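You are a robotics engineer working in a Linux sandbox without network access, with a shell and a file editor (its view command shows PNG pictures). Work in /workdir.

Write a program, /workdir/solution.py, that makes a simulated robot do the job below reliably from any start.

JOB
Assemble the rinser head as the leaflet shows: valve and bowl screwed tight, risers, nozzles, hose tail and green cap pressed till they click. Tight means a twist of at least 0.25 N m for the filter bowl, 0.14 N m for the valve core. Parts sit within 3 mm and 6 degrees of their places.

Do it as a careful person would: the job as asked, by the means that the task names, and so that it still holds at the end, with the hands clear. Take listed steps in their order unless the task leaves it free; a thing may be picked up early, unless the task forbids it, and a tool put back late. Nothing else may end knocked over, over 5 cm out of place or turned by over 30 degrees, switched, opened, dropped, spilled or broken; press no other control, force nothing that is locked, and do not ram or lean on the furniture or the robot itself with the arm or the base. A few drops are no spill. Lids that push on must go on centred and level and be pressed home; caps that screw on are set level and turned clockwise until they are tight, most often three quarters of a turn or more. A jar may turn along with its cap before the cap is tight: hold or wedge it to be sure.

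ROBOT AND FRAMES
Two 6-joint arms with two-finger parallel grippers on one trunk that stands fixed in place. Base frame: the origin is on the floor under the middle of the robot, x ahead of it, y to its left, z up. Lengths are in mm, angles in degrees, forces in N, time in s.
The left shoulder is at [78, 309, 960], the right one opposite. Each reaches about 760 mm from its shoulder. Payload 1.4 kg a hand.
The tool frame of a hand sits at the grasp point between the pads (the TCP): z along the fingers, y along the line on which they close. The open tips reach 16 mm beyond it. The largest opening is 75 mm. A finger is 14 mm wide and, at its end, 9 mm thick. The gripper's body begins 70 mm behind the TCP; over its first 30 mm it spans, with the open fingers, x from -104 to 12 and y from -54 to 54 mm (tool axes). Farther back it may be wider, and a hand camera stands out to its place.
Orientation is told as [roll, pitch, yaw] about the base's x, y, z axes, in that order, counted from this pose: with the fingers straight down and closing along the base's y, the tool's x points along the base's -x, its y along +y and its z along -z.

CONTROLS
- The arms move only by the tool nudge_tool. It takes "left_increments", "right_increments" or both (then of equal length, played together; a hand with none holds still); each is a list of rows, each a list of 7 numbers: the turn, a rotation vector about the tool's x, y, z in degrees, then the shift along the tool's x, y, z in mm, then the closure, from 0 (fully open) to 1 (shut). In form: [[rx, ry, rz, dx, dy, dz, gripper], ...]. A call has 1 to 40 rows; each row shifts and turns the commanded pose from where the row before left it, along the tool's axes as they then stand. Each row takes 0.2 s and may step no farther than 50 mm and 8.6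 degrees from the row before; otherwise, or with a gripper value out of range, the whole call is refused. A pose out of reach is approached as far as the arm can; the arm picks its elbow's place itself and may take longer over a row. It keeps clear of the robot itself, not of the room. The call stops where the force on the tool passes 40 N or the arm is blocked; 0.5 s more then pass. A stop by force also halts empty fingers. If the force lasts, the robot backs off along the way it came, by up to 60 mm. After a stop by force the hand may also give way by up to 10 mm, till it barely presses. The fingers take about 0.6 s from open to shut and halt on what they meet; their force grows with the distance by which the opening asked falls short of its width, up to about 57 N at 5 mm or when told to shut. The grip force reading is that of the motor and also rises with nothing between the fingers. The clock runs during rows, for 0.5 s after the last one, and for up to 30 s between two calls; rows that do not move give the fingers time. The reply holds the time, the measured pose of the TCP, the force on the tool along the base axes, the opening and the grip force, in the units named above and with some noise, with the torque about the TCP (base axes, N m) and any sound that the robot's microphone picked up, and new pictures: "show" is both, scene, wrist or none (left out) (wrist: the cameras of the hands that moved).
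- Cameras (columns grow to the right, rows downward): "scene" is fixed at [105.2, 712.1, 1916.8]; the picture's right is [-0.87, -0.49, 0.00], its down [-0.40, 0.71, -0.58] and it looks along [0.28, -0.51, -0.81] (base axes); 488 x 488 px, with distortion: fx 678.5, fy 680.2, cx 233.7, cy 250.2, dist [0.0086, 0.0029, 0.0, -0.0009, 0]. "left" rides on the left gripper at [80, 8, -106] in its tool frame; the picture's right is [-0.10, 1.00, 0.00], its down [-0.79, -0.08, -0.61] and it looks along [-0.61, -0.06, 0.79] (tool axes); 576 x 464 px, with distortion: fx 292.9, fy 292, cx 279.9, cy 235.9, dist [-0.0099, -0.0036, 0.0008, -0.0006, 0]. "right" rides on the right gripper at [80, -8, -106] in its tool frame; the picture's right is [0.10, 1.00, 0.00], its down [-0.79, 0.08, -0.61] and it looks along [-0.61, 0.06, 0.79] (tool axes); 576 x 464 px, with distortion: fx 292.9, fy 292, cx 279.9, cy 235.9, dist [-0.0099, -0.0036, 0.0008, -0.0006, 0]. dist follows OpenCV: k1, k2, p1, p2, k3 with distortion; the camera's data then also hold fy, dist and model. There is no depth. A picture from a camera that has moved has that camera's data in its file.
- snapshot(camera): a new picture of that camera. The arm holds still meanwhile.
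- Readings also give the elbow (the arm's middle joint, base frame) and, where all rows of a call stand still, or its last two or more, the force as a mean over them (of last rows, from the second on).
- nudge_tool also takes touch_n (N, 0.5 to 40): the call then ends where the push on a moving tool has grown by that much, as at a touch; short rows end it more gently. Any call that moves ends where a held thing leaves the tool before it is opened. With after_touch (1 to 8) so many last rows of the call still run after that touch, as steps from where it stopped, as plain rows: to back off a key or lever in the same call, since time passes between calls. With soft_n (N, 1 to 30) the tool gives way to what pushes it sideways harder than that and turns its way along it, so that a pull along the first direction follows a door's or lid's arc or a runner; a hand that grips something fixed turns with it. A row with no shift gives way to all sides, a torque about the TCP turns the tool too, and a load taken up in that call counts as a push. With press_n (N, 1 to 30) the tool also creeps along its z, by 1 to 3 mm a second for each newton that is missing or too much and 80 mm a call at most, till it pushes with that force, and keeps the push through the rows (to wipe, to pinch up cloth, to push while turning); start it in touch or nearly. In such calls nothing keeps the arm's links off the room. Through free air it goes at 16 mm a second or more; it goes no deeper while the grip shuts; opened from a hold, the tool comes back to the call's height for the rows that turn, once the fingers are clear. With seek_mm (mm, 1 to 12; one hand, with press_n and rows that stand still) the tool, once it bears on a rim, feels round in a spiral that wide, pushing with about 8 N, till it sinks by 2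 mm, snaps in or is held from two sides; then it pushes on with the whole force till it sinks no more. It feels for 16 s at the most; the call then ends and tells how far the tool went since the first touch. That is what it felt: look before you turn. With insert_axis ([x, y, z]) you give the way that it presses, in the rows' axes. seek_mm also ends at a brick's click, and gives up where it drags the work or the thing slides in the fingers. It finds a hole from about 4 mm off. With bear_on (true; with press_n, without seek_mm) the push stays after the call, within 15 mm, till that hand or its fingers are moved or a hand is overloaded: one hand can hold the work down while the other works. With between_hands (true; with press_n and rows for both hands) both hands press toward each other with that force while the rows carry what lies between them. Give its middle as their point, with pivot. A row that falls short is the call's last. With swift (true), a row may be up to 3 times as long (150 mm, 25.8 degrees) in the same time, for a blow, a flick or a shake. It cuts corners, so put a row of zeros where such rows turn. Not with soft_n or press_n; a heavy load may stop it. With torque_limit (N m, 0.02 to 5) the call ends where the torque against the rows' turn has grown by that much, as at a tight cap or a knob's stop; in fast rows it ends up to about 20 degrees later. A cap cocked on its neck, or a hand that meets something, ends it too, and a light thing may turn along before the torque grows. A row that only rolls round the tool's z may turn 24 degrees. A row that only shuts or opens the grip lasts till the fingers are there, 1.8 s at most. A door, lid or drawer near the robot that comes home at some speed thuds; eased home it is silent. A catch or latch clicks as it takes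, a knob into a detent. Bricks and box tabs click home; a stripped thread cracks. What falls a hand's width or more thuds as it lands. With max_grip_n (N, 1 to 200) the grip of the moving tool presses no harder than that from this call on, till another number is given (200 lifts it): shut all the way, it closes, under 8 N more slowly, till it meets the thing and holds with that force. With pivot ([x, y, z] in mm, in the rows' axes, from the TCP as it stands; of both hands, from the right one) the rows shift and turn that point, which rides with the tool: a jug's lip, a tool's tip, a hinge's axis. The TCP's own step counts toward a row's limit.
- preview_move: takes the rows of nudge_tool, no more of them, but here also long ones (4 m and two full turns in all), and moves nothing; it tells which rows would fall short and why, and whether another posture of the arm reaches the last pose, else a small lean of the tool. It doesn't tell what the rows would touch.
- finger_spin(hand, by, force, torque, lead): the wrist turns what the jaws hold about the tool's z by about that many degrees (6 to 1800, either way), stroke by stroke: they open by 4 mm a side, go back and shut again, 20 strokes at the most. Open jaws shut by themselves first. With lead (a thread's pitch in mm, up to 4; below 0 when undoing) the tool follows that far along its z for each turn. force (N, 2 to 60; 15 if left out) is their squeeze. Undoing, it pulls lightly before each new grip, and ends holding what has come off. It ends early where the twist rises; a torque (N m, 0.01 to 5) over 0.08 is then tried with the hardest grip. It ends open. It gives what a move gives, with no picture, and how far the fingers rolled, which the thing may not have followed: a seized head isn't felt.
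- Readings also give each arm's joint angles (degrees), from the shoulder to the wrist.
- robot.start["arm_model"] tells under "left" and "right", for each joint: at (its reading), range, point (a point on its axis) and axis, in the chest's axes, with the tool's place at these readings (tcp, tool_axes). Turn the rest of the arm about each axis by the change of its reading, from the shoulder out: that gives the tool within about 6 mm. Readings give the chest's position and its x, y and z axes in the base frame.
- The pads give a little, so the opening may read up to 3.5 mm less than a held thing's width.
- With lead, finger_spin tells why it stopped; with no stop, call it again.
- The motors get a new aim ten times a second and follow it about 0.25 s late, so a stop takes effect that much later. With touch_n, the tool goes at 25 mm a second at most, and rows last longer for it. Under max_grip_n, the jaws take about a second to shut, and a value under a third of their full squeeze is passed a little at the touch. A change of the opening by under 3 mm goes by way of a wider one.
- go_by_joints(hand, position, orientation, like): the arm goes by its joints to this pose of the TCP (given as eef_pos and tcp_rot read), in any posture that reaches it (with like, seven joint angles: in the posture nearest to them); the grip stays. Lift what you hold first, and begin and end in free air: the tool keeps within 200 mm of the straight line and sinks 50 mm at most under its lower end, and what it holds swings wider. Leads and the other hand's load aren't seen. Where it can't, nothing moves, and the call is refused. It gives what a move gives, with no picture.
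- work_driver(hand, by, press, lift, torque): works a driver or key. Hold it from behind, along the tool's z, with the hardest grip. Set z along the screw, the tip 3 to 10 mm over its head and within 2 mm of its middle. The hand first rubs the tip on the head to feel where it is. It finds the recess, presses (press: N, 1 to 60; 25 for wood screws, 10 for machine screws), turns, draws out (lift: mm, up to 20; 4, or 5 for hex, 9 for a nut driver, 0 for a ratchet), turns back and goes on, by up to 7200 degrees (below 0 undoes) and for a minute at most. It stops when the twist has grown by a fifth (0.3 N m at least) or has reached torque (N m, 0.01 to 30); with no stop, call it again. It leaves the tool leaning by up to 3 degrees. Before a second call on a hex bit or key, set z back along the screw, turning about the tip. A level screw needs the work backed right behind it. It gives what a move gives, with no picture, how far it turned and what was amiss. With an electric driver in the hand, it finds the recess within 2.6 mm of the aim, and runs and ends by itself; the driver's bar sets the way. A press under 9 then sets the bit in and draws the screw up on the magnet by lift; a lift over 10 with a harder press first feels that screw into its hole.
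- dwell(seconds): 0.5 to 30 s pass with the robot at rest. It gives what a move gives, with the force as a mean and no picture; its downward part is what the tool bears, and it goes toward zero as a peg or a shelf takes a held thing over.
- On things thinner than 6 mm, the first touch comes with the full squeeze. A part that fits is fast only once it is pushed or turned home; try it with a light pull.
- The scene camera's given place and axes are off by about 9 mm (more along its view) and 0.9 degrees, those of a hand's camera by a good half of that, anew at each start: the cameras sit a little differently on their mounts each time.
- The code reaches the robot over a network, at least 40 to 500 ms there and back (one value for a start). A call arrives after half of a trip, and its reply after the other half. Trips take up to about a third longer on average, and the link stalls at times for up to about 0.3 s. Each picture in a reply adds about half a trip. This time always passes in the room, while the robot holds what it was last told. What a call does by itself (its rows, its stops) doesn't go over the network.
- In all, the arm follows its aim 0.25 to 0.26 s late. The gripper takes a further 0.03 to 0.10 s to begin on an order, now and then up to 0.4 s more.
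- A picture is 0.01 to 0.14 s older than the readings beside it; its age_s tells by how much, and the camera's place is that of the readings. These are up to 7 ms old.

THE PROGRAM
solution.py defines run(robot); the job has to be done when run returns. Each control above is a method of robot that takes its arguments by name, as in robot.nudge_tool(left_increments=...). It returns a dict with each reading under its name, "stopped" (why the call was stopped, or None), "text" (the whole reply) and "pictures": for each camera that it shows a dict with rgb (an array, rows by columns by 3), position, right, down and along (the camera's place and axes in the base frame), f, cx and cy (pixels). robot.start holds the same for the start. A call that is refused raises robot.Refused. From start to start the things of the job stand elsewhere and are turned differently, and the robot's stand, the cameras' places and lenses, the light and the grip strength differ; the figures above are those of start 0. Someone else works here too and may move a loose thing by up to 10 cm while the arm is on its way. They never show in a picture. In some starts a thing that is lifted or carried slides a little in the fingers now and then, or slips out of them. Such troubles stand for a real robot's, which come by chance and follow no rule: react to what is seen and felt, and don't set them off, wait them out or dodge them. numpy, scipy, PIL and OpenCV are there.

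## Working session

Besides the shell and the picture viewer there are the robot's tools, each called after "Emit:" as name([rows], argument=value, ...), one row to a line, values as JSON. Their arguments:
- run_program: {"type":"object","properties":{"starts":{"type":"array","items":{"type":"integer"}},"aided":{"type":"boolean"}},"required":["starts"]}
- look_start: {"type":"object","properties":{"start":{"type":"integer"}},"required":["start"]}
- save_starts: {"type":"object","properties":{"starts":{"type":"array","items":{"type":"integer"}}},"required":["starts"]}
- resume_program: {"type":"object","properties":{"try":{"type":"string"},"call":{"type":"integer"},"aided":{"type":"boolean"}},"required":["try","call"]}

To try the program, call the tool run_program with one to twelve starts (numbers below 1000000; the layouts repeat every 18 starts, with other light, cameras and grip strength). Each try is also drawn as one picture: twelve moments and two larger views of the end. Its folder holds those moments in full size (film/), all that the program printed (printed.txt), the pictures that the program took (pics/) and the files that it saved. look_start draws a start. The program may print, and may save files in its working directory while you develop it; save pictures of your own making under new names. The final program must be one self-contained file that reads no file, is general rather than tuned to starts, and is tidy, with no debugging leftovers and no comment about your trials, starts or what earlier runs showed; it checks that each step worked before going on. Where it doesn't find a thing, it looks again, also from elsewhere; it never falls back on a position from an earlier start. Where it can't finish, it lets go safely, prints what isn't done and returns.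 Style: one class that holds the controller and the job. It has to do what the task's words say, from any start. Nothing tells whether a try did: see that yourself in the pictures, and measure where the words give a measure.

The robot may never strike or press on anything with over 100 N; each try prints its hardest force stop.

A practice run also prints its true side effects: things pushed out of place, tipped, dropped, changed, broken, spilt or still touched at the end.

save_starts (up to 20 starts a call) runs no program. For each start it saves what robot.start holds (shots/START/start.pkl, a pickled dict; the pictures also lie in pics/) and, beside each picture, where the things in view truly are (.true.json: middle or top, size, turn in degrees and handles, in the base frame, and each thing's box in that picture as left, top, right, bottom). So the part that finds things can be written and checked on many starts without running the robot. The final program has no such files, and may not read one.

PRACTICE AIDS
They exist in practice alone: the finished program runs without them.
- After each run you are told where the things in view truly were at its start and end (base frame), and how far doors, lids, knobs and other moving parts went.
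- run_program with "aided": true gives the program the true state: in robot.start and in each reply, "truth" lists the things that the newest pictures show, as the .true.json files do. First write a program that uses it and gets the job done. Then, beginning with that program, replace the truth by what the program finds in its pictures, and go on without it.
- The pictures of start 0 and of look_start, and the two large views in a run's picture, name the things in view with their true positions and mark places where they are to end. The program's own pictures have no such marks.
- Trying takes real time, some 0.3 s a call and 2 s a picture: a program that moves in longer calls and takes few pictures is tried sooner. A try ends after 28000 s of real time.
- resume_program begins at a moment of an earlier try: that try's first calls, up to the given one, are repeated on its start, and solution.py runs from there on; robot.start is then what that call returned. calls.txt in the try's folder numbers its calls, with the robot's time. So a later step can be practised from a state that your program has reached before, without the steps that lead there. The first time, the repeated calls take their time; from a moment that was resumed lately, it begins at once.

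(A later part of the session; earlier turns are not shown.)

Emit:
run_program(starts=[1,2,5,6,7,9,10,11,12,14,15,17], aided=true)

```text
start 1: the program ran to its end; ended at 316 s after 180 calls; force stops 0; side effects: none; picture: runs/029_start1/film.png
truly, at the start (base frame, mm): rinser manifold middle [510.0, -194.0, 760.0], turned 88.0 degrees; bowl seal middle [490.0, 240.0, 759.0], turned -90.0 degrees; filter cartridge middle [592.0, 138.0, 779.0], turned 121.0 degrees; spray bar middle [547.0, 400.0, 761.0], turned -75.0 degrees; filter bowl middle [551.0, 14.0, 772.0], turned 75.0 degrees; hose tail middle [381.0, -108.0, 763.0], turned 23.0 degrees; valve core middle [624.0, 46.0, 760.0], turned 124.0 degrees; valve cap middle [451.0, 69.0, 750.0], turned 125.0 degrees; riser pipe middle [450.0, 336.0, 779.0], turned 5.0 degrees; riser pipe middle [629.0, 217.0, 770.0], turned -128.0 degrees; spray nozzle middle [482.0, 405.0, 753.0], turned -110.0 degrees; spray nozzle middle [642.0, 99.0, 753.0], turned -89.0 degrees; spray nozzle middle [486.0, 196.0, 762.0], turned -46.0 degrees; spray nozzle middle [361.0, 199.0, 749.0], turned 81.0 degrees; rinser parts board middle [490.0, 240.0, 753.0], turned -90.0 degrees
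truly, at the end (base frame, mm): rinser manifold middle [510.0, -194.0, 760.0], turned 88.0 degrees; bowl seal middle [547.0, -127.0, 766.0], turned 70.0 degrees; filter cartridge middle [592.0, 138.0, 779.0], turned 121.0 degrees; spray bar middle [547.0, 400.0, 761.0], turned -75.0 degrees; filter bowl middle [551.0, 14.0, 772.0], turned 75.0 degrees; valve core middle [624.0, 46.0, 760.0], turned 124.0 degrees; valve cap middle [451.0, 69.0, 750.0], turned 125.0 degrees; riser pipe middle [450.0, 336.0, 779.0], turned 5.0 degrees; riser pipe middle [629.0, 217.0, 770.0], turned -128.0 degrees; spray nozzle middle [482.0, 405.0, 753.0], turned -110.0 degrees; spray nozzle middle [642.0, 99.0, 753.0], turned -89.0 degrees; spray nozzle middle [486.0, 196.0, 762.0], turned -46.0 degrees; spray nozzle middle [414.0, 139.0, 779.0], turned 60.0 degrees; rinser parts board middle [490.0, 240.0, 753.0], turned -90.0 degrees

start 2: the program ran to its end; ended at 552 s after 282 calls; force stops 0; side effects: none; picture: runs/029_start2/film.png
truly, at the start (base frame, mm): rinser manifold middle [503.0, -102.0, 760.0], turned -174.0 degrees; bowl seal middle [490.0, 240.0, 759.0], turned -90.0 degrees; filter cartridge middle [571.0, 313.0, 779.0], turned 156.0 degrees; spray bar middle [644.0, 337.0, 753.0], turned -95.0 degrees; filter bowl middle [641.0, 103.0, 772.0], turned 60.0 degrees; hose tail middle [586.0, 39.0, 763.0], turned -155.0 degrees; valve core middle [541.0, 482.0, 753.0], turned -2.0 degrees; valve cap middle [512.0, 69.0, 750.0], turned -106.0 degrees; riser pipe middle [370.0, 197.0, 770.0], turned 117.0 degrees; riser pipe middle [455.0, 430.0, 748.0], turned 3.0 degrees; spray nozzle middle [447.0, 208.0, 762.0], turned 174.0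 degrees; spray nozzle middle [370.0, 113.0, 753.0], turned -114.0 degrees; spray nozzle middle [462.0, 28.0, 753.0], turned -54.0 degrees; spray nozzle middle [383.0, 70.0, 753.0], turned 107.0 degrees; rinser parts board middle [490.0, 240.0, 753.0], turned -90.0 degrees
truly, at the end (base frame, mm): rinser manifold middle [503.0, -102.0, 760.0], turned -174.0 degrees; bowl seal middle [431.0, -75.0, 766.0], turned 121.0 degrees; filter cartridge middle [571.0, 313.0, 779.0], turned 156.0 degrees; spray bar middle [644.0, 337.0, 753.0], turned -95.0 degrees; filter bowl middle [641.0, 103.0, 772.0], turned 60.0 degrees; hose tail middle [589.0, -58.0, 776.0], turned -95.0 degrees; valve core middle [446.0, 56.0, 760.0], turned 116.0 degrees; valve cap middle [512.0, 69.0, 750.0], turned -106.0 degrees; riser pipe middle [370.0, 197.0, 770.0], turned 117.0 degrees; riser pipe middle [446.0, 2.0, 770.0], turned -105.0 degrees; spray nozzle middle [447.0, 208.0, 762.0], turned 174.0 degrees; spray nozzle middle [370.0, 113.0, 753.0], turned -114.0 degrees; spray nozzle middle [464.0, 27.0, 753.0], turned -54.0 degrees; spray nozzle middle [383.0, 70.0, 753.0], turned 107.0 degrees; rinser parts board middle [490.0, 240.0, 753.0], turned -90.0 degrees

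start 5: the program ran to its end; ended at 456 s after 230 calls; force stops 0; side effects: none; picture: runs/029_start5/film.png
truly, at the start (base frame, mm): rinser manifold middle [530.0, -190.0, 760.0], turned -13.0 degrees; bowl seal middle [490.0, 140.0, 759.0], turned -90.0 degrees; filter cartridge middle [500.0, 384.0, 770.0], turned -148.0 degrees; spray bar middle [560.0, 182.0, 762.0], turned -90.0 degrees; filter bowl middle [622.0, 7.0, 776.0], turned 66.0 degrees; hose tail middle [613.0, -60.0, 763.0], turned -126.0 degrees; valve core middle [453.0, 195.0, 769.0], turned 167.0 degrees; valve cap middle [399.0, 313.0, 750.0], turned -177.0 degrees; riser pipe middle [649.0, 154.0, 770.0], turned -44.0 degrees; riser pipe middle [526.0, -40.0, 770.0], turned 142.0 degrees; spray nozzle middle [580.0, 308.0, 753.0], turned -6.0 degrees; spray nozzle middle [455.0, 316.0, 749.0], turned 0.0 degrees; spray nozzle middle [458.0, -6.0, 762.0], turned -51.0 degrees; spray nozzle middle [518.0, 320.0, 753.0], turned -170.0 degrees; rinser parts board middle [490.0, 140.0, 753.0], turned -90.0 degrees
truly, at the end (base frame, mm): rinser manifold middle [530.0, -190.0, 760.0], turned -13.0 degrees; bowl seal middle [588.0, -239.0, 766.0], turned -22.0 degrees; filter cartridge middle [500.0, 384.0, 770.0], turned -148.0 degrees; spray bar middle [560.0, 182.0, 762.0], turned -90.0 degrees; filter bowl middle [622.0, 7.0, 776.0], turned 66.0 degrees; hose tail middle [434.0, -203.0, 776.0], turned -15.0 degrees; valve core middle [453.0, 195.0, 769.0], turned 167.0 degrees; valve cap middle [399.0, 313.0, 750.0], turned -177.0 degrees; riser pipe middle [649.0, 154.0, 770.0], turned -44.0 degrees; riser pipe middle [526.0, -40.0, 770.0], turned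 142.0 degrees; spray nozzle middle [580.0, 308.0, 753.0], turned -6.0 degrees; spray nozzle middle [412.0, 41.0, 779.0], turned -23.0 degrees; spray nozzle middle [458.0, -6.0, 762.0], turned -51.0 degrees; spray nozzle middle [518.0, 320.0, 753.0], turned -170.0 degrees

start 6: the program ran to its end; ended at 603 s after 346 calls; force stops 0; side effects: none; picture: runs/029_start6/film.png
truly, at the start (base frame, mm): rinser manifold middle [507.0, -227.0, 760.0], turned 91.0 degrees; bowl seal middle [490.0, 140.0, 759.0], turned -90.0 degrees; filter cartridge middle [628.0, 244.0, 770.0], turned 85.0 degrees; spray bar middle [571.0, 105.0, 762.0], turned 96.0 degrees; filter bowl middle [542.0, 340.0, 772.0], turned 110.0 degrees; hose tail middle [623.0, 130.0, 763.0], turned 72.0 degrees; valve core middle [395.0, -179.0, 760.0], turned 129.0 degrees; valve cap middle [494.0, 47.0, 759.0], turned -2.0 degrees; riser pipe middle [441.0, 4.0, 779.0], turned 117.0 degrees; riser pipe middle [652.0, 59.0, 770.0], turned 141.0 degrees; spray nozzle middle [394.0, -29.0, 753.0], turned -130.0 degrees; spray nozzle middle [480.0, 3.0, 762.0], turned -31.0 degrees; spray nozzle middle [612.0, -49.0, 753.0], turned -128.0 degrees; spray nozzle middle [495.0, 185.0, 758.0], turned -6.0 degrees; rinser parts board middle [490.0, 140.0, 753.0], turned -90.0 degrees
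truly, at the end (base frame, mm): rinser manifold middle [507.0, -227.0, 760.0], turned 91.0 degrees; bowl seal middle [541.0, -159.0, 766.0], turned -79.0 degrees; filter cartridge middle [628.0, 244.0, 770.0], turned 85.0 degrees; spray bar middle [563.0, 120.0, 762.0], turned 104.0 degrees; filter bowl middle [542.0, 340.0, 772.0], turned 110.0 degrees; hose tail middle [543.0, -317.0, 776.0], turned -177.0 degrees; valve core middle [395.0, -179.0, 760.0], turned 129.0 degrees; valve cap middle [491.0, 52.0, 759.0], turned 6.0 degrees; riser pipe middle [448.0, 2.0, 779.0], turned 130.0 degrees; riser pipe middle [652.0, 59.0, 770.0], turned 141.0 degrees; spray nozzle middle [394.0, -29.0, 753.0], turned -130.0 degrees; spray nozzle middle [404.0, -116.0, 753.0], turned 87.0 degrees; spray nozzle middle [612.0, -49.0, 753.0], turned -128.0 degrees; spray nozzle middle [453.0, -50.0, 753.0], turned 57.0 degrees

start 7: the program ran to its end; ended at 327 s after 183 calls; force stops 0; side effects: none; picture: runs/029_start7/film.png
truly, at the start (base frame, mm): rinser manifold middle [549.0, -292.0, 760.0], turned -95.0 degrees; bowl seal middle [464.0, 51.0, 759.0], turned -89.0 degrees; filter cartridge middle [644.0, -63.0, 770.0], turned 145.0 degrees; spray bar middle [557.0, 171.0, 762.0], turned 108.0 degrees; filter bowl middle [425.0, -146.0, 764.0], turned -4.0 degrees; hose tail middle [415.0, -254.0, 763.0], turned 11.0 degrees; valve core middle [390.0, -138.0, 760.0], turned -152.0 degrees; valve cap middle [562.0, 9.0, 759.0], turned 35.0 degrees; riser pipe middle [475.0, 231.0, 748.0], turned 0.0 degrees; riser pipe middle [622.0, -137.0, 770.0], turned 151.0 degrees; spray nozzle middle [370.0, 234.0, 753.0], turned 37.0 degrees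; spray nozzle middle [552.0, -57.0, 762.0], turned 82.0 degrees; spray nozzle middle [649.0, -16.0, 753.0], turned -89.0 degrees; spray nozzle middle [462.0, 114.0, 762.0], turned -171.0 degrees; rinser parts board middle [464.0, 51.0, 753.0], turned -89.0 degrees
truly, at the end (base frame, mm): rinser manifold middle [549.0, -292.0, 760.0], turned -95.0 degrees; bowl seal middle [508.0, -357.0, 766.0], turned 111.0 degrees; filter cartridge middle [644.0, -63.0, 770.0], turned 145.0 degrees; spray bar middle [557.0, 171.0, 762.0], turned 108.0 degrees; filter bowl middle [493.0, -67.0, 781.0], turned -96.0 degrees; hose tail middle [522.0, -199.0, 776.0], turned 20.0 degrees; valve core middle [389.0, -137.0, 760.0], turned -139.0 degrees; valve cap middle [562.0, 9.0, 759.0], turned 35.0 degrees; riser pipe middle [387.0, 2.0, 796.0], turned -16.0 degrees; riser pipe middle [622.0, -137.0, 770.0], turned 151.0 degrees; spray nozzle middle [370.0, 234.0, 753.0], turned 37.0 degrees; spray nozzle middle [552.0, -57.0, 762.0], turned 82.0 degrees; spray nozzle middle [649.0, -16.0, 753.0], turned -89.0 degrees; spray nozzle middle [462.0, 114.0, 762.0], turned -171.0 degrees

start 9: the program ran to its end; ended at 516 s after 287 calls; force stops 0; side effects: none; picture: runs/029_start9/film.png
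truly, at the start (base frame, mm): rinser manifold middle [535.0, -195.0, 760.0], turned 119.0 degrees; bowl seal middle [490.0, 240.0, 759.0], turned -90.0 degrees; filter cartridge middle [638.0, 120.0, 770.0], turned 89.0 degrees; spray bar middle [562.0, 271.0, 762.0], turned -91.0 degrees; filter bowl middle [571.0, 95.0, 781.0], turned 28.0 degrees; hose tail middle [593.0, 9.0, 763.0], turned 86.0 degrees; valve core middle [382.0, 70.0, 760.0], turned -42.0 degrees; valve cap middle [466.0, 159.0, 759.0], turned 54.0 degrees; riser pipe middle [355.0, 379.0, 748.0], turned 90.0 degrees; riser pipe middle [651.0, 253.0, 770.0], turned -144.0 degrees; spray nozzle middle [453.0, 261.0, 762.0], turned -22.0 degrees; spray nozzle middle [645.0, 329.0, 753.0], turned 52.0 degrees; spray nozzle middle [490.0, 422.0, 753.0], turned 116.0 degrees; spray nozzle middle [419.0, 409.0, 753.0], turned -82.0 degrees; rinser parts board middle [490.0, 240.0, 753.0], turned -90.0 degrees
truly, at the end (base frame, mm): rinser manifold middle [535.0, -195.0, 760.0], turned 119.0 degrees; bowl seal middle [532.0, -119.0, 766.0], turned 159.0 degrees; filter cartridge middle [638.0, 120.0, 770.0], turned 89.0 degrees; spray bar middle [562.0, 271.0, 762.0], turned -91.0 degrees; filter bowl middle [571.0, 95.0, 781.0], turned 28.0 degrees; hose tail middle [610.0, -256.0, 777.0], turned -4.0 degrees; valve core middle [382.0, 70.0, 760.0], turned -42.0 degrees; riser pipe middle [457.0, 1.0, 770.0], turned -101.0 degrees; riser pipe middle [651.0, 253.0, 770.0], turned -144.0 degrees; spray nozzle middle [645.0, 329.0, 753.0], turned 52.0 degrees; spray nozzle middle [490.0, 422.0, 753.0], turned 116.0 degrees; spray nozzle middle [419.0, 409.0, 753.0], turned -82.0 degrees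; rinser parts board middle [490.0, 240.0, 753.0], turned -90.0 degrees

start 10: the program ran to its end; ended at 753 s after 434 calls; force stops 0; side effects: none; picture: runs/029_start10/film.png
truly, at the start (base frame, mm): rinser manifold middle [522.0, -254.0, 760.0], turned 55.0 degrees; bowl seal middle [490.0, 90.0, 759.0], turned -90.0 degrees; filter cartridge middle [468.0, 290.0, 755.0], turned -177.0 degrees; spray bar middle [588.0, 252.0, 761.0], turned -93.0 degrees; filter bowl middle [643.0, -87.0, 764.0], turned 15.0 degrees; hose tail middle [446.0, 175.0, 772.0], turned 57.0 degrees; valve core middle [418.0, -75.0, 760.0], turned 52.0 degrees; valve cap middle [537.0, 249.0, 750.0], turned -90.0 degrees; riser pipe middle [632.0, 240.0, 770.0], turned 158.0 degrees; riser pipe middle [523.0, 326.0, 770.0], turned 119.0 degrees; spray nozzle middle [494.0, 181.0, 762.0], turned -169.0 degrees; spray nozzle middle [638.0, -28.0, 753.0], turned -106.0 degrees; spray nozzle middle [629.0, 12.0, 753.0], turned -11.0 degrees; spray nozzle middle [615.0, 113.0, 753.0], turned -136.0 degrees
truly, at the end (base frame, mm): rinser manifold middle [522.0, -254.0, 760.0], turned 55.0 degrees; bowl seal middle [590.0, -219.0, 766.0], turned 141.0 degrees; filter cartridge middle [453.0, -125.0, 770.0], turned 71.0 degrees; spray bar middle [588.0, 252.0, 761.0], turned -93.0 degrees; filter bowl middle [490.0, -4.0, 781.0], turned 55.0 degrees; hose tail middle [498.0, -348.0, 776.0], turned -79.0 degrees; valve core middle [418.0, -75.0, 760.0], turned 52.0 degrees; valve cap middle [537.0, 249.0, 750.0], turned -90.0 degrees; riser pipe middle [632.0, 240.0, 770.0], turned 158.0 degrees; riser pipe middle [523.0, 326.0, 770.0], turned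 119.0 degrees; spray nozzle middle [494.0, 180.0, 762.0], turned -170.0 degrees; spray nozzle middle [411.0, -11.0, 779.0], turned -60.0 degrees; spray nozzle middle [629.0, 12.0, 753.0], turned -11.0 degrees; spray nozzle middle [615.0, 113.0, 753.0], turned -136.0 degrees

start 11: the program ran to its end; ended at 571 s after 315 calls; force stops 0; side effects: none; picture: runs/029_start11/film.png
truly, at the start (base frame, mm): rinser manifold middle [424.0, -115.0, 760.0], turned 94.0 degrees; bowl seal middle [490.0, 190.0, 759.0], turned -90.0 degrees; filter cartridge middle [597.0, -5.0, 770.0], turned 121.0 degrees; spray bar middle [560.0, 232.0, 762.0], turned -90.0 degrees; filter bowl middle [628.0, -87.0, 772.0], turned -53.0 degrees; hose tail middle [504.0, 396.0, 763.0], turned -97.0 degrees; valve core middle [630.0, 254.0, 760.0], turned 163.0 degrees; valve cap middle [467.0, 51.0, 759.0], turned -121.0 degrees; riser pipe middle [520.0, 279.0, 779.0], turned -112.0 degrees; riser pipe middle [629.0, 121.0, 770.0], turned 155.0 degrees; spray nozzle middle [399.0, 356.0, 753.0], turned 83.0 degrees; spray nozzle middle [392.0, 23.0, 751.0], turned 173.0 degrees; spray nozzle middle [441.0, 180.0, 762.0], turned 124.0 degrees; spray nozzle middle [543.0, -91.0, 753.0], turned 143.0 degrees
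truly, at the end (base frame, mm): rinser manifold middle [424.0, -115.0, 760.0], turned 94.0 degrees; bowl seal middle [454.0, -44.0, 766.0], turned -30.0 degrees; filter cartridge middle [597.0, -5.0, 770.0], turned 121.0 degrees; spray bar middle [560.0, 232.0, 762.0], turned -90.0 degrees; filter bowl middle [628.0, -87.0, 772.0], turned -53.0 degrees; hose tail middle [466.0, -202.0, 776.0], turned 51.0 degrees; valve core middle [630.0, 254.0, 760.0], turned 163.0 degrees; valve cap middle [455.0, 27.0, 753.0], turned -122.0 degrees; riser pipe middle [520.0, 279.0, 779.0], turned -112.0 degrees; riser pipe middle [629.0, 121.0, 770.0], turned 155.0 degrees; spray nozzle middle [399.0, 356.0, 753.0], turned 83.0 degrees; spray nozzle middle [417.0, 92.0, 779.0], turned -74.0 degrees; spray nozzle middle [441.0, 180.0, 762.0], turned 124.0 degrees; spray nozzle middle [543.0, -91.0, 753.0], turned 143.0 degrees; rinser parts board middle [490.0, 190.0, 753.0], turned -90.0 degrees

start 12: the program ran to its end; ended at 492 s after 240 calls; force stops 0; side effects: none; picture: runs/029_start12/film.png
truly, at the start (base frame, mm): rinser manifold middle [546.0, -124.0, 760.0], turned -180.0 degrees; bowl seal middle [477.0, 195.0, 759.0], turned -89.0 degrees; filter cartridge middle [480.0, 17.0, 770.0], turned -70.0 degrees; spray bar middle [631.0, 72.0, 753.0], turned -83.0 degrees; filter bowl middle [556.0, 182.0, 781.0], turned -174.0 degrees; hose tail middle [534.0, 397.0, 750.0], turned -6.0 degrees; valve core middle [448.0, 322.0, 769.0], turned -25.0 degrees; valve cap middle [463.0, 133.0, 759.0], turned 62.0 degrees; riser pipe middle [540.0, 9.0, 770.0], turned -175.0 degrees; riser pipe middle [508.0, 398.0, 770.0], turned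 169.0 degrees; spray nozzle middle [525.0, 127.0, 762.0], turned -113.0 degrees; spray nozzle middle [364.0, 51.0, 753.0], turned 92.0 degrees; spray nozzle middle [505.0, 277.0, 762.0], turned 39.0 degrees; spray nozzle middle [458.0, 244.0, 760.0], turned 161.0 degrees; rinser parts board middle [477.0, 195.0, 753.0], turned -89.0 degrees
truly, at the end (base frame, mm): rinser manifold middle [545.0, -124.0, 760.0], turned -180.0 degrees; bowl seal middle [477.0, -89.0, 766.0], turned 164.0 degrees; filter cartridge middle [480.0, 17.0, 770.0], turned -70.0 degrees; spray bar middle [631.0, 72.0, 753.0], turned -83.0 degrees; filter bowl middle [556.0, 182.0, 781.0], turned -174.0 degrees; hose tail middle [635.0, -89.0, 776.0], turned 167.0 degrees; valve core middle [448.0, 322.0, 769.0], turned -25.0 degrees; riser pipe middle [540.0, 9.0, 770.0], turned -175.0 degrees; riser pipe middle [507.0, 396.0, 770.0], turned 170.0 degrees; spray nozzle middle [364.0, 51.0, 753.0], turned 92.0 degrees; spray nozzle middle [505.0, 277.0, 762.0], turned 39.0 degrees; rinser parts board middle [477.0, 195.0, 753.0], turned -89.0 degrees

start 14: the program ran to its end; ended at 359 s after 183 calls; force stops 0; side effects: none; picture: runs/029_start14/film.png
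truly, at the start (base frame, mm): rinser manifold middle [554.0, -306.0, 760.0], turned -126.0 degrees; bowl seal middle [490.0, 90.0, 759.0], turned -90.0 degrees; filter cartridge middle [547.0, -117.0, 770.0], turned 32.0 degrees; spray bar middle [507.0, 313.0, 753.0], turned 3.0 degrees; filter bowl middle [409.0, -115.0, 772.0], turned -137.0 degrees; hose tail middle [373.0, 56.0, 763.0], turned -56.0 degrees; valve core middle [562.0, 8.0, 769.0], turned 100.0 degrees; valve cap middle [610.0, 109.0, 750.0], turned 128.0 degrees; riser pipe middle [377.0, 322.0, 770.0], turned 67.0 degrees; riser pipe middle [524.0, 203.0, 779.0], turned 120.0 degrees; spray nozzle middle [444.0, 62.0, 762.0], turned 15.0 degrees; spray nozzle middle [655.0, -45.0, 749.0], turned 92.0 degrees; spray nozzle middle [448.0, 187.0, 762.0], turned -130.0 degrees; spray nozzle middle [605.0, 165.0, 753.0], turned 126.0 degrees; rinser parts board middle [490.0, 90.0, 753.0], turned -90.0 degrees
truly, at the end (base frame, mm): rinser manifold middle [554.0, -306.0, 760.0], turned -126.0 degrees; bowl seal middle [486.0, -340.0, 766.0], turned 71.0 degrees; filter cartridge middle [547.0, -117.0, 770.0], turned 32.0 degrees; spray bar middle [507.0, 313.0, 753.0], turned 3.0 degrees; filter bowl middle [409.0, -115.0, 772.0], turned -137.0 degrees; hose tail middle [579.0, -213.0, 776.0], turned 62.0 degrees; valve core middle [562.0, 8.0, 769.0], turned 100.0 degrees; valve cap middle [610.0, 109.0, 750.0], turned 128.0 degrees; riser pipe middle [377.0, 322.0, 770.0], turned 67.0 degrees; riser pipe middle [524.0, 203.0, 779.0], turned 120.0 degrees; spray nozzle middle [444.0, 62.0, 762.0], turned 15.0 degrees; spray nozzle middle [411.0, 141.0, 779.0], turned -15.0 degrees;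 spray nozzle middle [448.0, 187.0, 762.0], turned -130.0 degrees; spray nozzle middle [605.0, 165.0, 753.0], turned 126.0 degrees

start 15: the program ran to its end; ended at 361 s after 168 calls; force stops 0; side effects: none; picture: runs/029_start15/film.png
truly, at the start (base frame, mm): rinser manifold middle [478.0, -149.0, 760.0], turned 85.0 degrees; bowl seal middle [465.0, 213.0, 759.0], turned -92.0 degrees; filter cartridge middle [570.0, 348.0, 779.0], turned -73.0 degrees; spray bar middle [638.0, 1.0, 753.0], turned -85.0 degrees; filter bowl middle [505.0, 19.0, 764.0], turned -7.0 degrees; hose tail middle [541.0, 252.0, 772.0], turned 129.0 degrees; valve core middle [542.0, 189.0, 769.0], turned 113.0 degrees; valve cap middle [427.0, 78.0, 759.0], turned -115.0 degrees; riser pipe middle [515.0, 294.0, 779.0], turned -81.0 degrees; riser pipe middle [624.0, 219.0, 770.0], turned -97.0 degrees; spray nozzle middle [448.0, 292.0, 762.0], turned -35.0 degrees; spray nozzle middle [613.0, 237.0, 751.0], turned -157.0 degrees; spray nozzle middle [343.0, 371.0, 749.0], turned -89.0 degrees; spray nozzle middle [445.0, 183.0, 760.0], turned 122.0 degrees; rinser parts board middle [467.0, 212.0, 753.0], turned -96.0 degrees
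truly, at the end (base frame, mm): rinser manifold middle [478.0, -149.0, 760.0], turned 85.0 degrees; bowl seal middle [466.0, 213.0, 759.0], turned -92.0 degrees; filter cartridge middle [570.0, 348.0, 779.0], turned -73.0 degrees; spray bar middle [638.0, 1.0, 753.0], turned -85.0 degrees; filter bowl middle [505.0, 19.0, 764.0], turned -7.0 degrees; hose tail middle [541.0, 252.0, 772.0], turned 129.0 degrees; valve core middle [542.0, 189.0, 769.0], turned 113.0 degrees; valve cap middle [427.0, 78.0, 759.0], turned -115.0 degrees; riser pipe middle [515.0, 294.0, 779.0], turned -81.0 degrees; riser pipe middle [624.0, 219.0, 770.0], turned -97.0 degrees; spray nozzle middle [448.0, 292.0, 762.0], turned -35.0 degrees; spray nozzle middle [613.0, 237.0, 751.0], turned -157.0 degrees; spray nozzle middle [400.0, 321.0, 779.0], turned 29.0 degrees; spray nozzle middle [380.0, 124.0, 779.0], turned 17.0 degrees; rinser parts board middle [467.0, 212.0, 753.0], turned -96.0 degrees

start 17: the program ran to its end; ended at 873 s after 394 calls; force stops 0; side effects: none; picture: runs/029_start17/film.png
truly, at the start (base frame, mm): rinser manifold middle [523.0, -156.0, 760.0], turned -150.0 degrees; bowl seal middle [490.0, 190.0, 759.0], turned -90.0 degrees; filter cartridge middle [448.0, 394.0, 754.0], turned 177.0 degrees; spray bar middle [549.0, 279.0, 762.0], turned -87.0 degrees; filter bowl middle [632.0, 273.0, 772.0], turned 65.0 degrees; hose tail middle [374.0, 157.0, 763.0], turned -171.0 degrees; valve core middle [557.0, 100.0, 769.0], turned -125.0 degrees; valve cap middle [528.0, 11.0, 750.0], turned 56.0 degrees; riser pipe middle [445.0, 108.0, 779.0], turned 95.0 degrees; riser pipe middle [623.0, 23.0, 770.0], turned -87.0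 degrees; spray nozzle middle [484.0, 408.0, 753.0], turned 2.0 degrees; spray nozzle middle [371.0, 81.0, 753.0], turned 25.0 degrees; spray nozzle middle [457.0, 239.0, 762.0], turned -86.0 degrees; spray nozzle middle [409.0, 28.0, 753.0], turned -74.0 degrees; rinser parts board middle [490.0, 190.0, 753.0], turned -90.0 degrees
truly, at the end (base frame, mm): rinser manifold middle [523.0, -156.0, 760.0], turned -150.0 degrees; bowl seal middle [468.0, 170.0, 773.0], turned -170.0 degrees; filter cartridge middle [453.0, -21.0, 770.0], turned 115.0 degrees; spray bar middle [549.0, 280.0, 762.0], turned -87.0 degrees; filter bowl middle [632.0, 273.0, 772.0], turned 65.0 degrees; hose tail middle [374.0, 157.0, 763.0], turned -171.0 degrees; valve core middle [556.0, 101.0, 769.0], turned -125.0 degrees; valve cap middle [528.0, 11.0, 750.0], turned 56.0 degrees; riser pipe middle [444.0, 109.0, 779.0], turned 95.0 degrees; riser pipe middle [623.0, 23.0, 770.0], turned -87.0 degrees; spray nozzle middle [488.0, 405.0, 753.0], turned 3.0 degrees; spray nozzle middle [371.0, 81.0, 753.0], turned 25.0 degrees; spray nozzle middle [456.0, 240.0, 762.0], turned -86.0 degrees; spray nozzle middle [409.0, 28.0, 753.0], turned -74.0 degrees; rinser parts board middle [489.0, 191.0, 753.0], turned -90.0 degrees; leaflet middle [851.0, 173.0, 873.0], turned -75.0 degrees
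```

```bash
cd /workdir; python3 dev/br.py 029; python3 dev/moved.py 029 | cut -c1-300
```

```text
1: ~nozR ~seaL seaR-23+ taiR0+ END clicks 1 left 0 cpu 84 rss 271
2: ~risL ~corL seaL0 <manifold is not where it was> seaL0--+ ~taiL taiR-23+ END clicks 1 left 0 cpu 74 rss 271
5: ~nozL ~nozL ~seaL seaR0+ ~taiR taiR0+ END clicks 1 left 0 cpu 71 rss 271
6: ~nozL ~nozL ~seaL seaR0 <fingers missed seal> seaR8 LOST <seal does not show where it was> LOOK-sea ~seaL GAP LOOK-noz ~nozL ~nozL OTHER ~nozL ~seaL seaR0+ ~taiL taiR0+ END clicks 1 left 0 cpu 104 rss 271
7: ~risL ~bowR seaR0+ taiR0+ END clicks 1 left 0 cpu 74 rss 271
9: ~risL ~risL ~seaL seaR8 <right hand's fingers met something> seaR-23+ ~taiL taiR8-+ poke-tai END clicks 1 left 0 cpu 71 rss 271
10: ~nozR <right hand met something> ~nozR <right hand met something> ~nozR ~nozR ~nozL ~nozL OTHER ~nozL ~carL ~bowR OTHER ~bowR ~seaL seaR0-- <seal sits awry in fingers> seaR0 <fingers missed seal> seaR-15 OTHER seaR0+ ~taiL taiR8 OTHER taiR0 OTHER taiR0+ END clicks 1 left 0 cpu 129 rss 271
11: ~nozL ~nozR ~nozL seaL0+ ~taiL taiR8 <fingers missed tail> taiR8 <fingers missed tail> taiR-15 <right hand's fingers met something> taiR-23+ END clicks 1 left 0 cpu 97 rss 271
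12: ~nozL ~nozL ~taiL seaL-23 <seal sits awry in fingers> seaL-23+ taiR-30+ END clicks 1 left 0 cpu 83 rss 271
14: ~nozR ~seaL seaR0+ taiR0+ END clicks 1 left 0 cpu 92 rss 271
15: ~nozL ~nozL ~nozL ~nozL OTHER ~nozL <no grasp reaches nozzle> LOOK-noz <no grasp reaches nozzle> LOOK-noz <no grasp reaches nozzle> <no grasp reaches nozzle> END clicks 0 left 7 cpu 95 rss 271
17: ~carL seaL-30 <fingers missed seal> seaL-30 LOST GAP <seal does not show where it was> LOOK-sea LOOK-sea seaR15 LOST GAP <seal does not show where it was> LOOK-sea LOOK-sea seaR15 LOST GAP <seal does not show where it was> LOOK-sea LOOK-sea seaR15 LOST GAP <seal does not show where it was> LOOK-sea LOOK-sea ABORT t 872.9 cpu 122 rss 271
1: 
2: 91-105 nozzle[2,-1,0]
5: 
6: 133-143 seal[43,3,-17]t180; 133-143 bar[-9,15,0]; 133-143 cap[0,6,0]; 133-143 riser[7,-2,0]; 133-143 nozzle[6,4,0]; 133-143 board[-13,4,0]; 214-223 cap[-4,-1,0]
7: 
9: 131-149 cap[5,0,0]
10: 52-57 bowl[14,2,0]; 57-63 bowl[3,0,0]; 63-72 bowl[1,-2,0]; 309-319 seal[9,0,0]
11: 115-129 cap[-12,-24,-6]t48
12: 104-116 riser[-1,-2,0]
14: 
15: 
17: 54-62 nozzle[4,-3,0]; 80-90 seal[-22,-20,14]t91
```

```bash
cd /workdir; cat dev/calls.py dev/js.py; for s in 6 17 10 9; do echo "== $s"; grep -B7 -E "SETBACK.*(missed the seal|fingers met|seal sits)" runs/029_start$s/log.txt | cut -c1-150; done
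```

```text
exec(open('/workdir/dev/boot.py').read())
def calls(run):
    out=[]
    with open(f'/workdir/runs/{run}/calls.pkl','rb') as f:
        while True:
            try: c=pickle.load(f)
            except EOFError: return out
            c['qa']=inverse(c['hand'],c['aims']); c['qp']=inverse(c['hand'],c['tool']); out.append(c)
def plots(panels,name='a',w=420,h=250,n=3):
    ims=[]; COL=[(255,80,80),(80,255,80),(90,140,255),(255,255,0),(255,0,255),(0,255,255)]
    for title,series in panels:
        im=np.zeros((h,w,3),np.uint8); P=np.vstack([np.c_[s[0],s[1]] for s in series]); lo,hi=np.nanmin(P,0),np.nanmax(P,0); f=lambda p:np.int32((p-lo)/(hi-lo+1e-9)*[w-20,-(h-30)]+[10,h-10])
        cv2.line(im,tuple(f(np.array([lo[0],0]))),tuple(f(np.array([hi[0],0]))),(70,70,70))
        for s,c in zip(series,COL*3):
            p=f(np.c_[s[0],s[1]])
            if len(s)==2: cv2.polylines(im,[p],False,c,1,cv2.LINE_AA)
            for u in p: cv2.circle(im,tuple(u),1 if len(s)==2 else 2,c,-1)
        cv2.putText(im,f'{title} x {lo[0]:.1f}..{hi[0]:.1f} y {lo[1]:.2f}..{hi[1]:.2f}',(3,12),0,.42,(255,255,255)); ims.append(im)
    vw.sheet(ims,n,name)
exec(open('/workdir/dev/calls.py').read())
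C={c['n']:c for c in calls(sys.argv[1])}; a,b=int(sys.argv[2]),int(sys.argv[3]); q0=C[b]['post']; T0=C[b]['true'][:3,3]
print('q0',q0.round(0))
f=lambda v:' '.join('%5.1f'%x for x in v)
for n in range(a,b+1):
    c=C.get(n)
    if c: print(n,'post',f((c['post']-q0)[:5]),'|bias',f(c['bias'][:5]),'|aim',f((c['qa'][-1]-q0)[:5]),'|q',f((c['q']-q0)[:5]),'|',f(c['true'][:3,3]-T0))
== 6
  ## held seal err [-0.1  0.3  0.4] tilt 0.5/2 yaw -90.0  d [-0.3  0.  -0.6 -0.4] q 0.78 s 1.72
  ## held seal err [ 0.4 -2.6  0.5] tilt 0.8/1 yaw 0.0  d [ 0.1  0.   0.1 -0.4] q 0.91 s 1.81
  bearings True [-0.2  1.8 -0.9]
MOVE seal right final 0 > 0 cost 8 t 230.3
  bearings True [ 1.4 -1.7 -2.3]
  ## track seal err [-0.2 -0.4  0.1] tilt 0.0/0 yaw -1.0  [1.6 0.5 0.4] same
  arrive 1 [-1. -1.2 0.1]
SETBACK the fingers missed the seal | advance pick grip t 251.4
== 17
  ## held cartridge err [-2.8 -2.4 -0.9] tilt 0.9/2 yaw 115.0 [  -1.7 -154.9    3.4] d [ 3.2  0.1 -3.8 -0.8] q 0.70 s -0.11
  bearings True [ 4.4  2.2 -0.4]
CHECKPOINT step 10 call 77
MOVE seal left final -30 > -30 cost 27 t 167.6
  bearings True [2.2 0.7 0.5]
  ## track seal err [-0.3  0.3  0.9] tilt 0.0/0 yaw -90.0  [-0.9 -0.7  1. ] same
  arrive 1 [-0.2 0.  1.5]
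SETBACK the fingers missed the seal | advance pick grip t 183.7
== 10
  ## held seal err [ 0.4 -1.  -0.2] tilt 2.1/6 yaw 170.0  d [-1.1  0.4 -4.5 -0.6] q 0.69 s 1.28
  ## held seal err [-2.2  1.5 -0.9] tilt 2.3/5 yaw -180.0 [ 63.2 -36.3  38.3] d [ 0.4 -0.6 -0.3 -0.4] q 0.78 s 1.37
  bearings True [ 1.5 -1.2  2.1]
  ## held seal err [-1.  -0.1  0.7] tilt 1.3/3 yaw 179.0 [ 67.7 -35.6  21.3] d [-0.2  0.1  0.2  0.1] q 0.85 s 1.37
  bearings True [ 0.6  0.4 -0.1]
  TRY seal False n 2 [-0.6 0.3 4.7] [0.9 -0.7 0.5] low 6:[0.3 0.5 -3.6] press 8.0 [0.5 -0.4 2.7] clicks 0
  TRY seal False n 4 [-0.2 0.3 6.6] [1.1 1.2 0.2] low 4:[0.7 0.6 -1.7] press 8.0 [0. 1.8 2.8] clicks 0
SETBACK the seal sits awry in the fingers | advance fit enter line_up t 532.6
  ## held seal err [-3.3  5.2  0.9] tilt 4.7/4 yaw 160.0  d [ 0.2  0.   0.9 -4.8] q 0.78 s 1.62
  bearings True [ 4.5 -5.  -2.2]
MOVE seal right final 0 > 0 cost 13 t 551.8
  bearings True [ 4.1 -4.8 -1.9]
  ## track seal err [ 0.9 -0.6  0.6] tilt 0.0/0 yaw 159.0  [-1.7 -1.8  0.9] same
  arrive 1 [-0.5 0.1 1.]
SETBACK the fingers missed the seal | advance pick grip t 565.3
== 9
  arrive 2 [-1.3 -0.1 -1.2]
  ## held seal err [-1.4  1.3  0.4] tilt 0.9/1 yaw -91.0  d [ 0.6 -0.2 -0.1 -0. ] q 0.82 s 1.74
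  ## held seal err [-1.5 -3.5  0.4] tilt 0.3/1 yaw 169.0  d [-0.   0.   0.   0.1] q 0.86 s 1.74
  bearings True [ 1.8  3.8 -0.1]
MOVE seal right final 8 > 8 cost 17 t 243.7
  bearings True [ 2.6 -5.2 -2.4]
  ## track seal err [0.1 0.6 0.1] tilt 0.0/0 yaw 170.0  [-0.9 -1.2  0.4] same
SETBACK the right hand's fingers met something | advance pick arrive arrive t 275.5
```

```bash
cd /workdir; ls; ls src dev; wc -l src/*.py; ls runs | tail -20
```

```text
cache
dev
pics
runs
shots
solution.py
src
start0
v
dev:
__pycache__
boot.py
br.py
brief.sh
cal.py
calls.py
collect_old.py
drv.py
ed.py
em.py
exp.py
exp1.py
exp_full.py
exp_now.py
fingerfit.py
fnd.py
free.py
harness.py
js.py
kin.py
learn.py
lg.sh
lint.py
man005.pkl
met.py
mfit.py
mock.py
moved.py
mysheet.py
plantest.py
plot.py
portrait.py
prof.py
prof2.py
shapefit.py
tcal.py
touch.py
tower.py
vw.py

src:
a_geometry.py
a_palette.py
b_shapes.py
c_grasps.py
c_vision.py
d_calib.py
e_find.py
f_motion.py
g_plan.py
h_job.py
   150 src/a_geometry.py
    28 src/a_palette.py
   207 src/b_shapes.py
   186 src/c_grasps.py
   387 src/c_vision.py
   177 src/d_calib.py
   136 src/e_find.py
   249 src/f_motion.py
   157 src/g_plan.py
   641 src/h_job.py
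  2318 total
027_start13
027_start16
027_start3
027_start4
027_start5
027_start8
027_start9
028_start10
029_start1
029_start10
029_start11
029_start12
029_start14
029_start15
029_start17
029_start2
029_start5
029_start6
029_start7
029_start9
```

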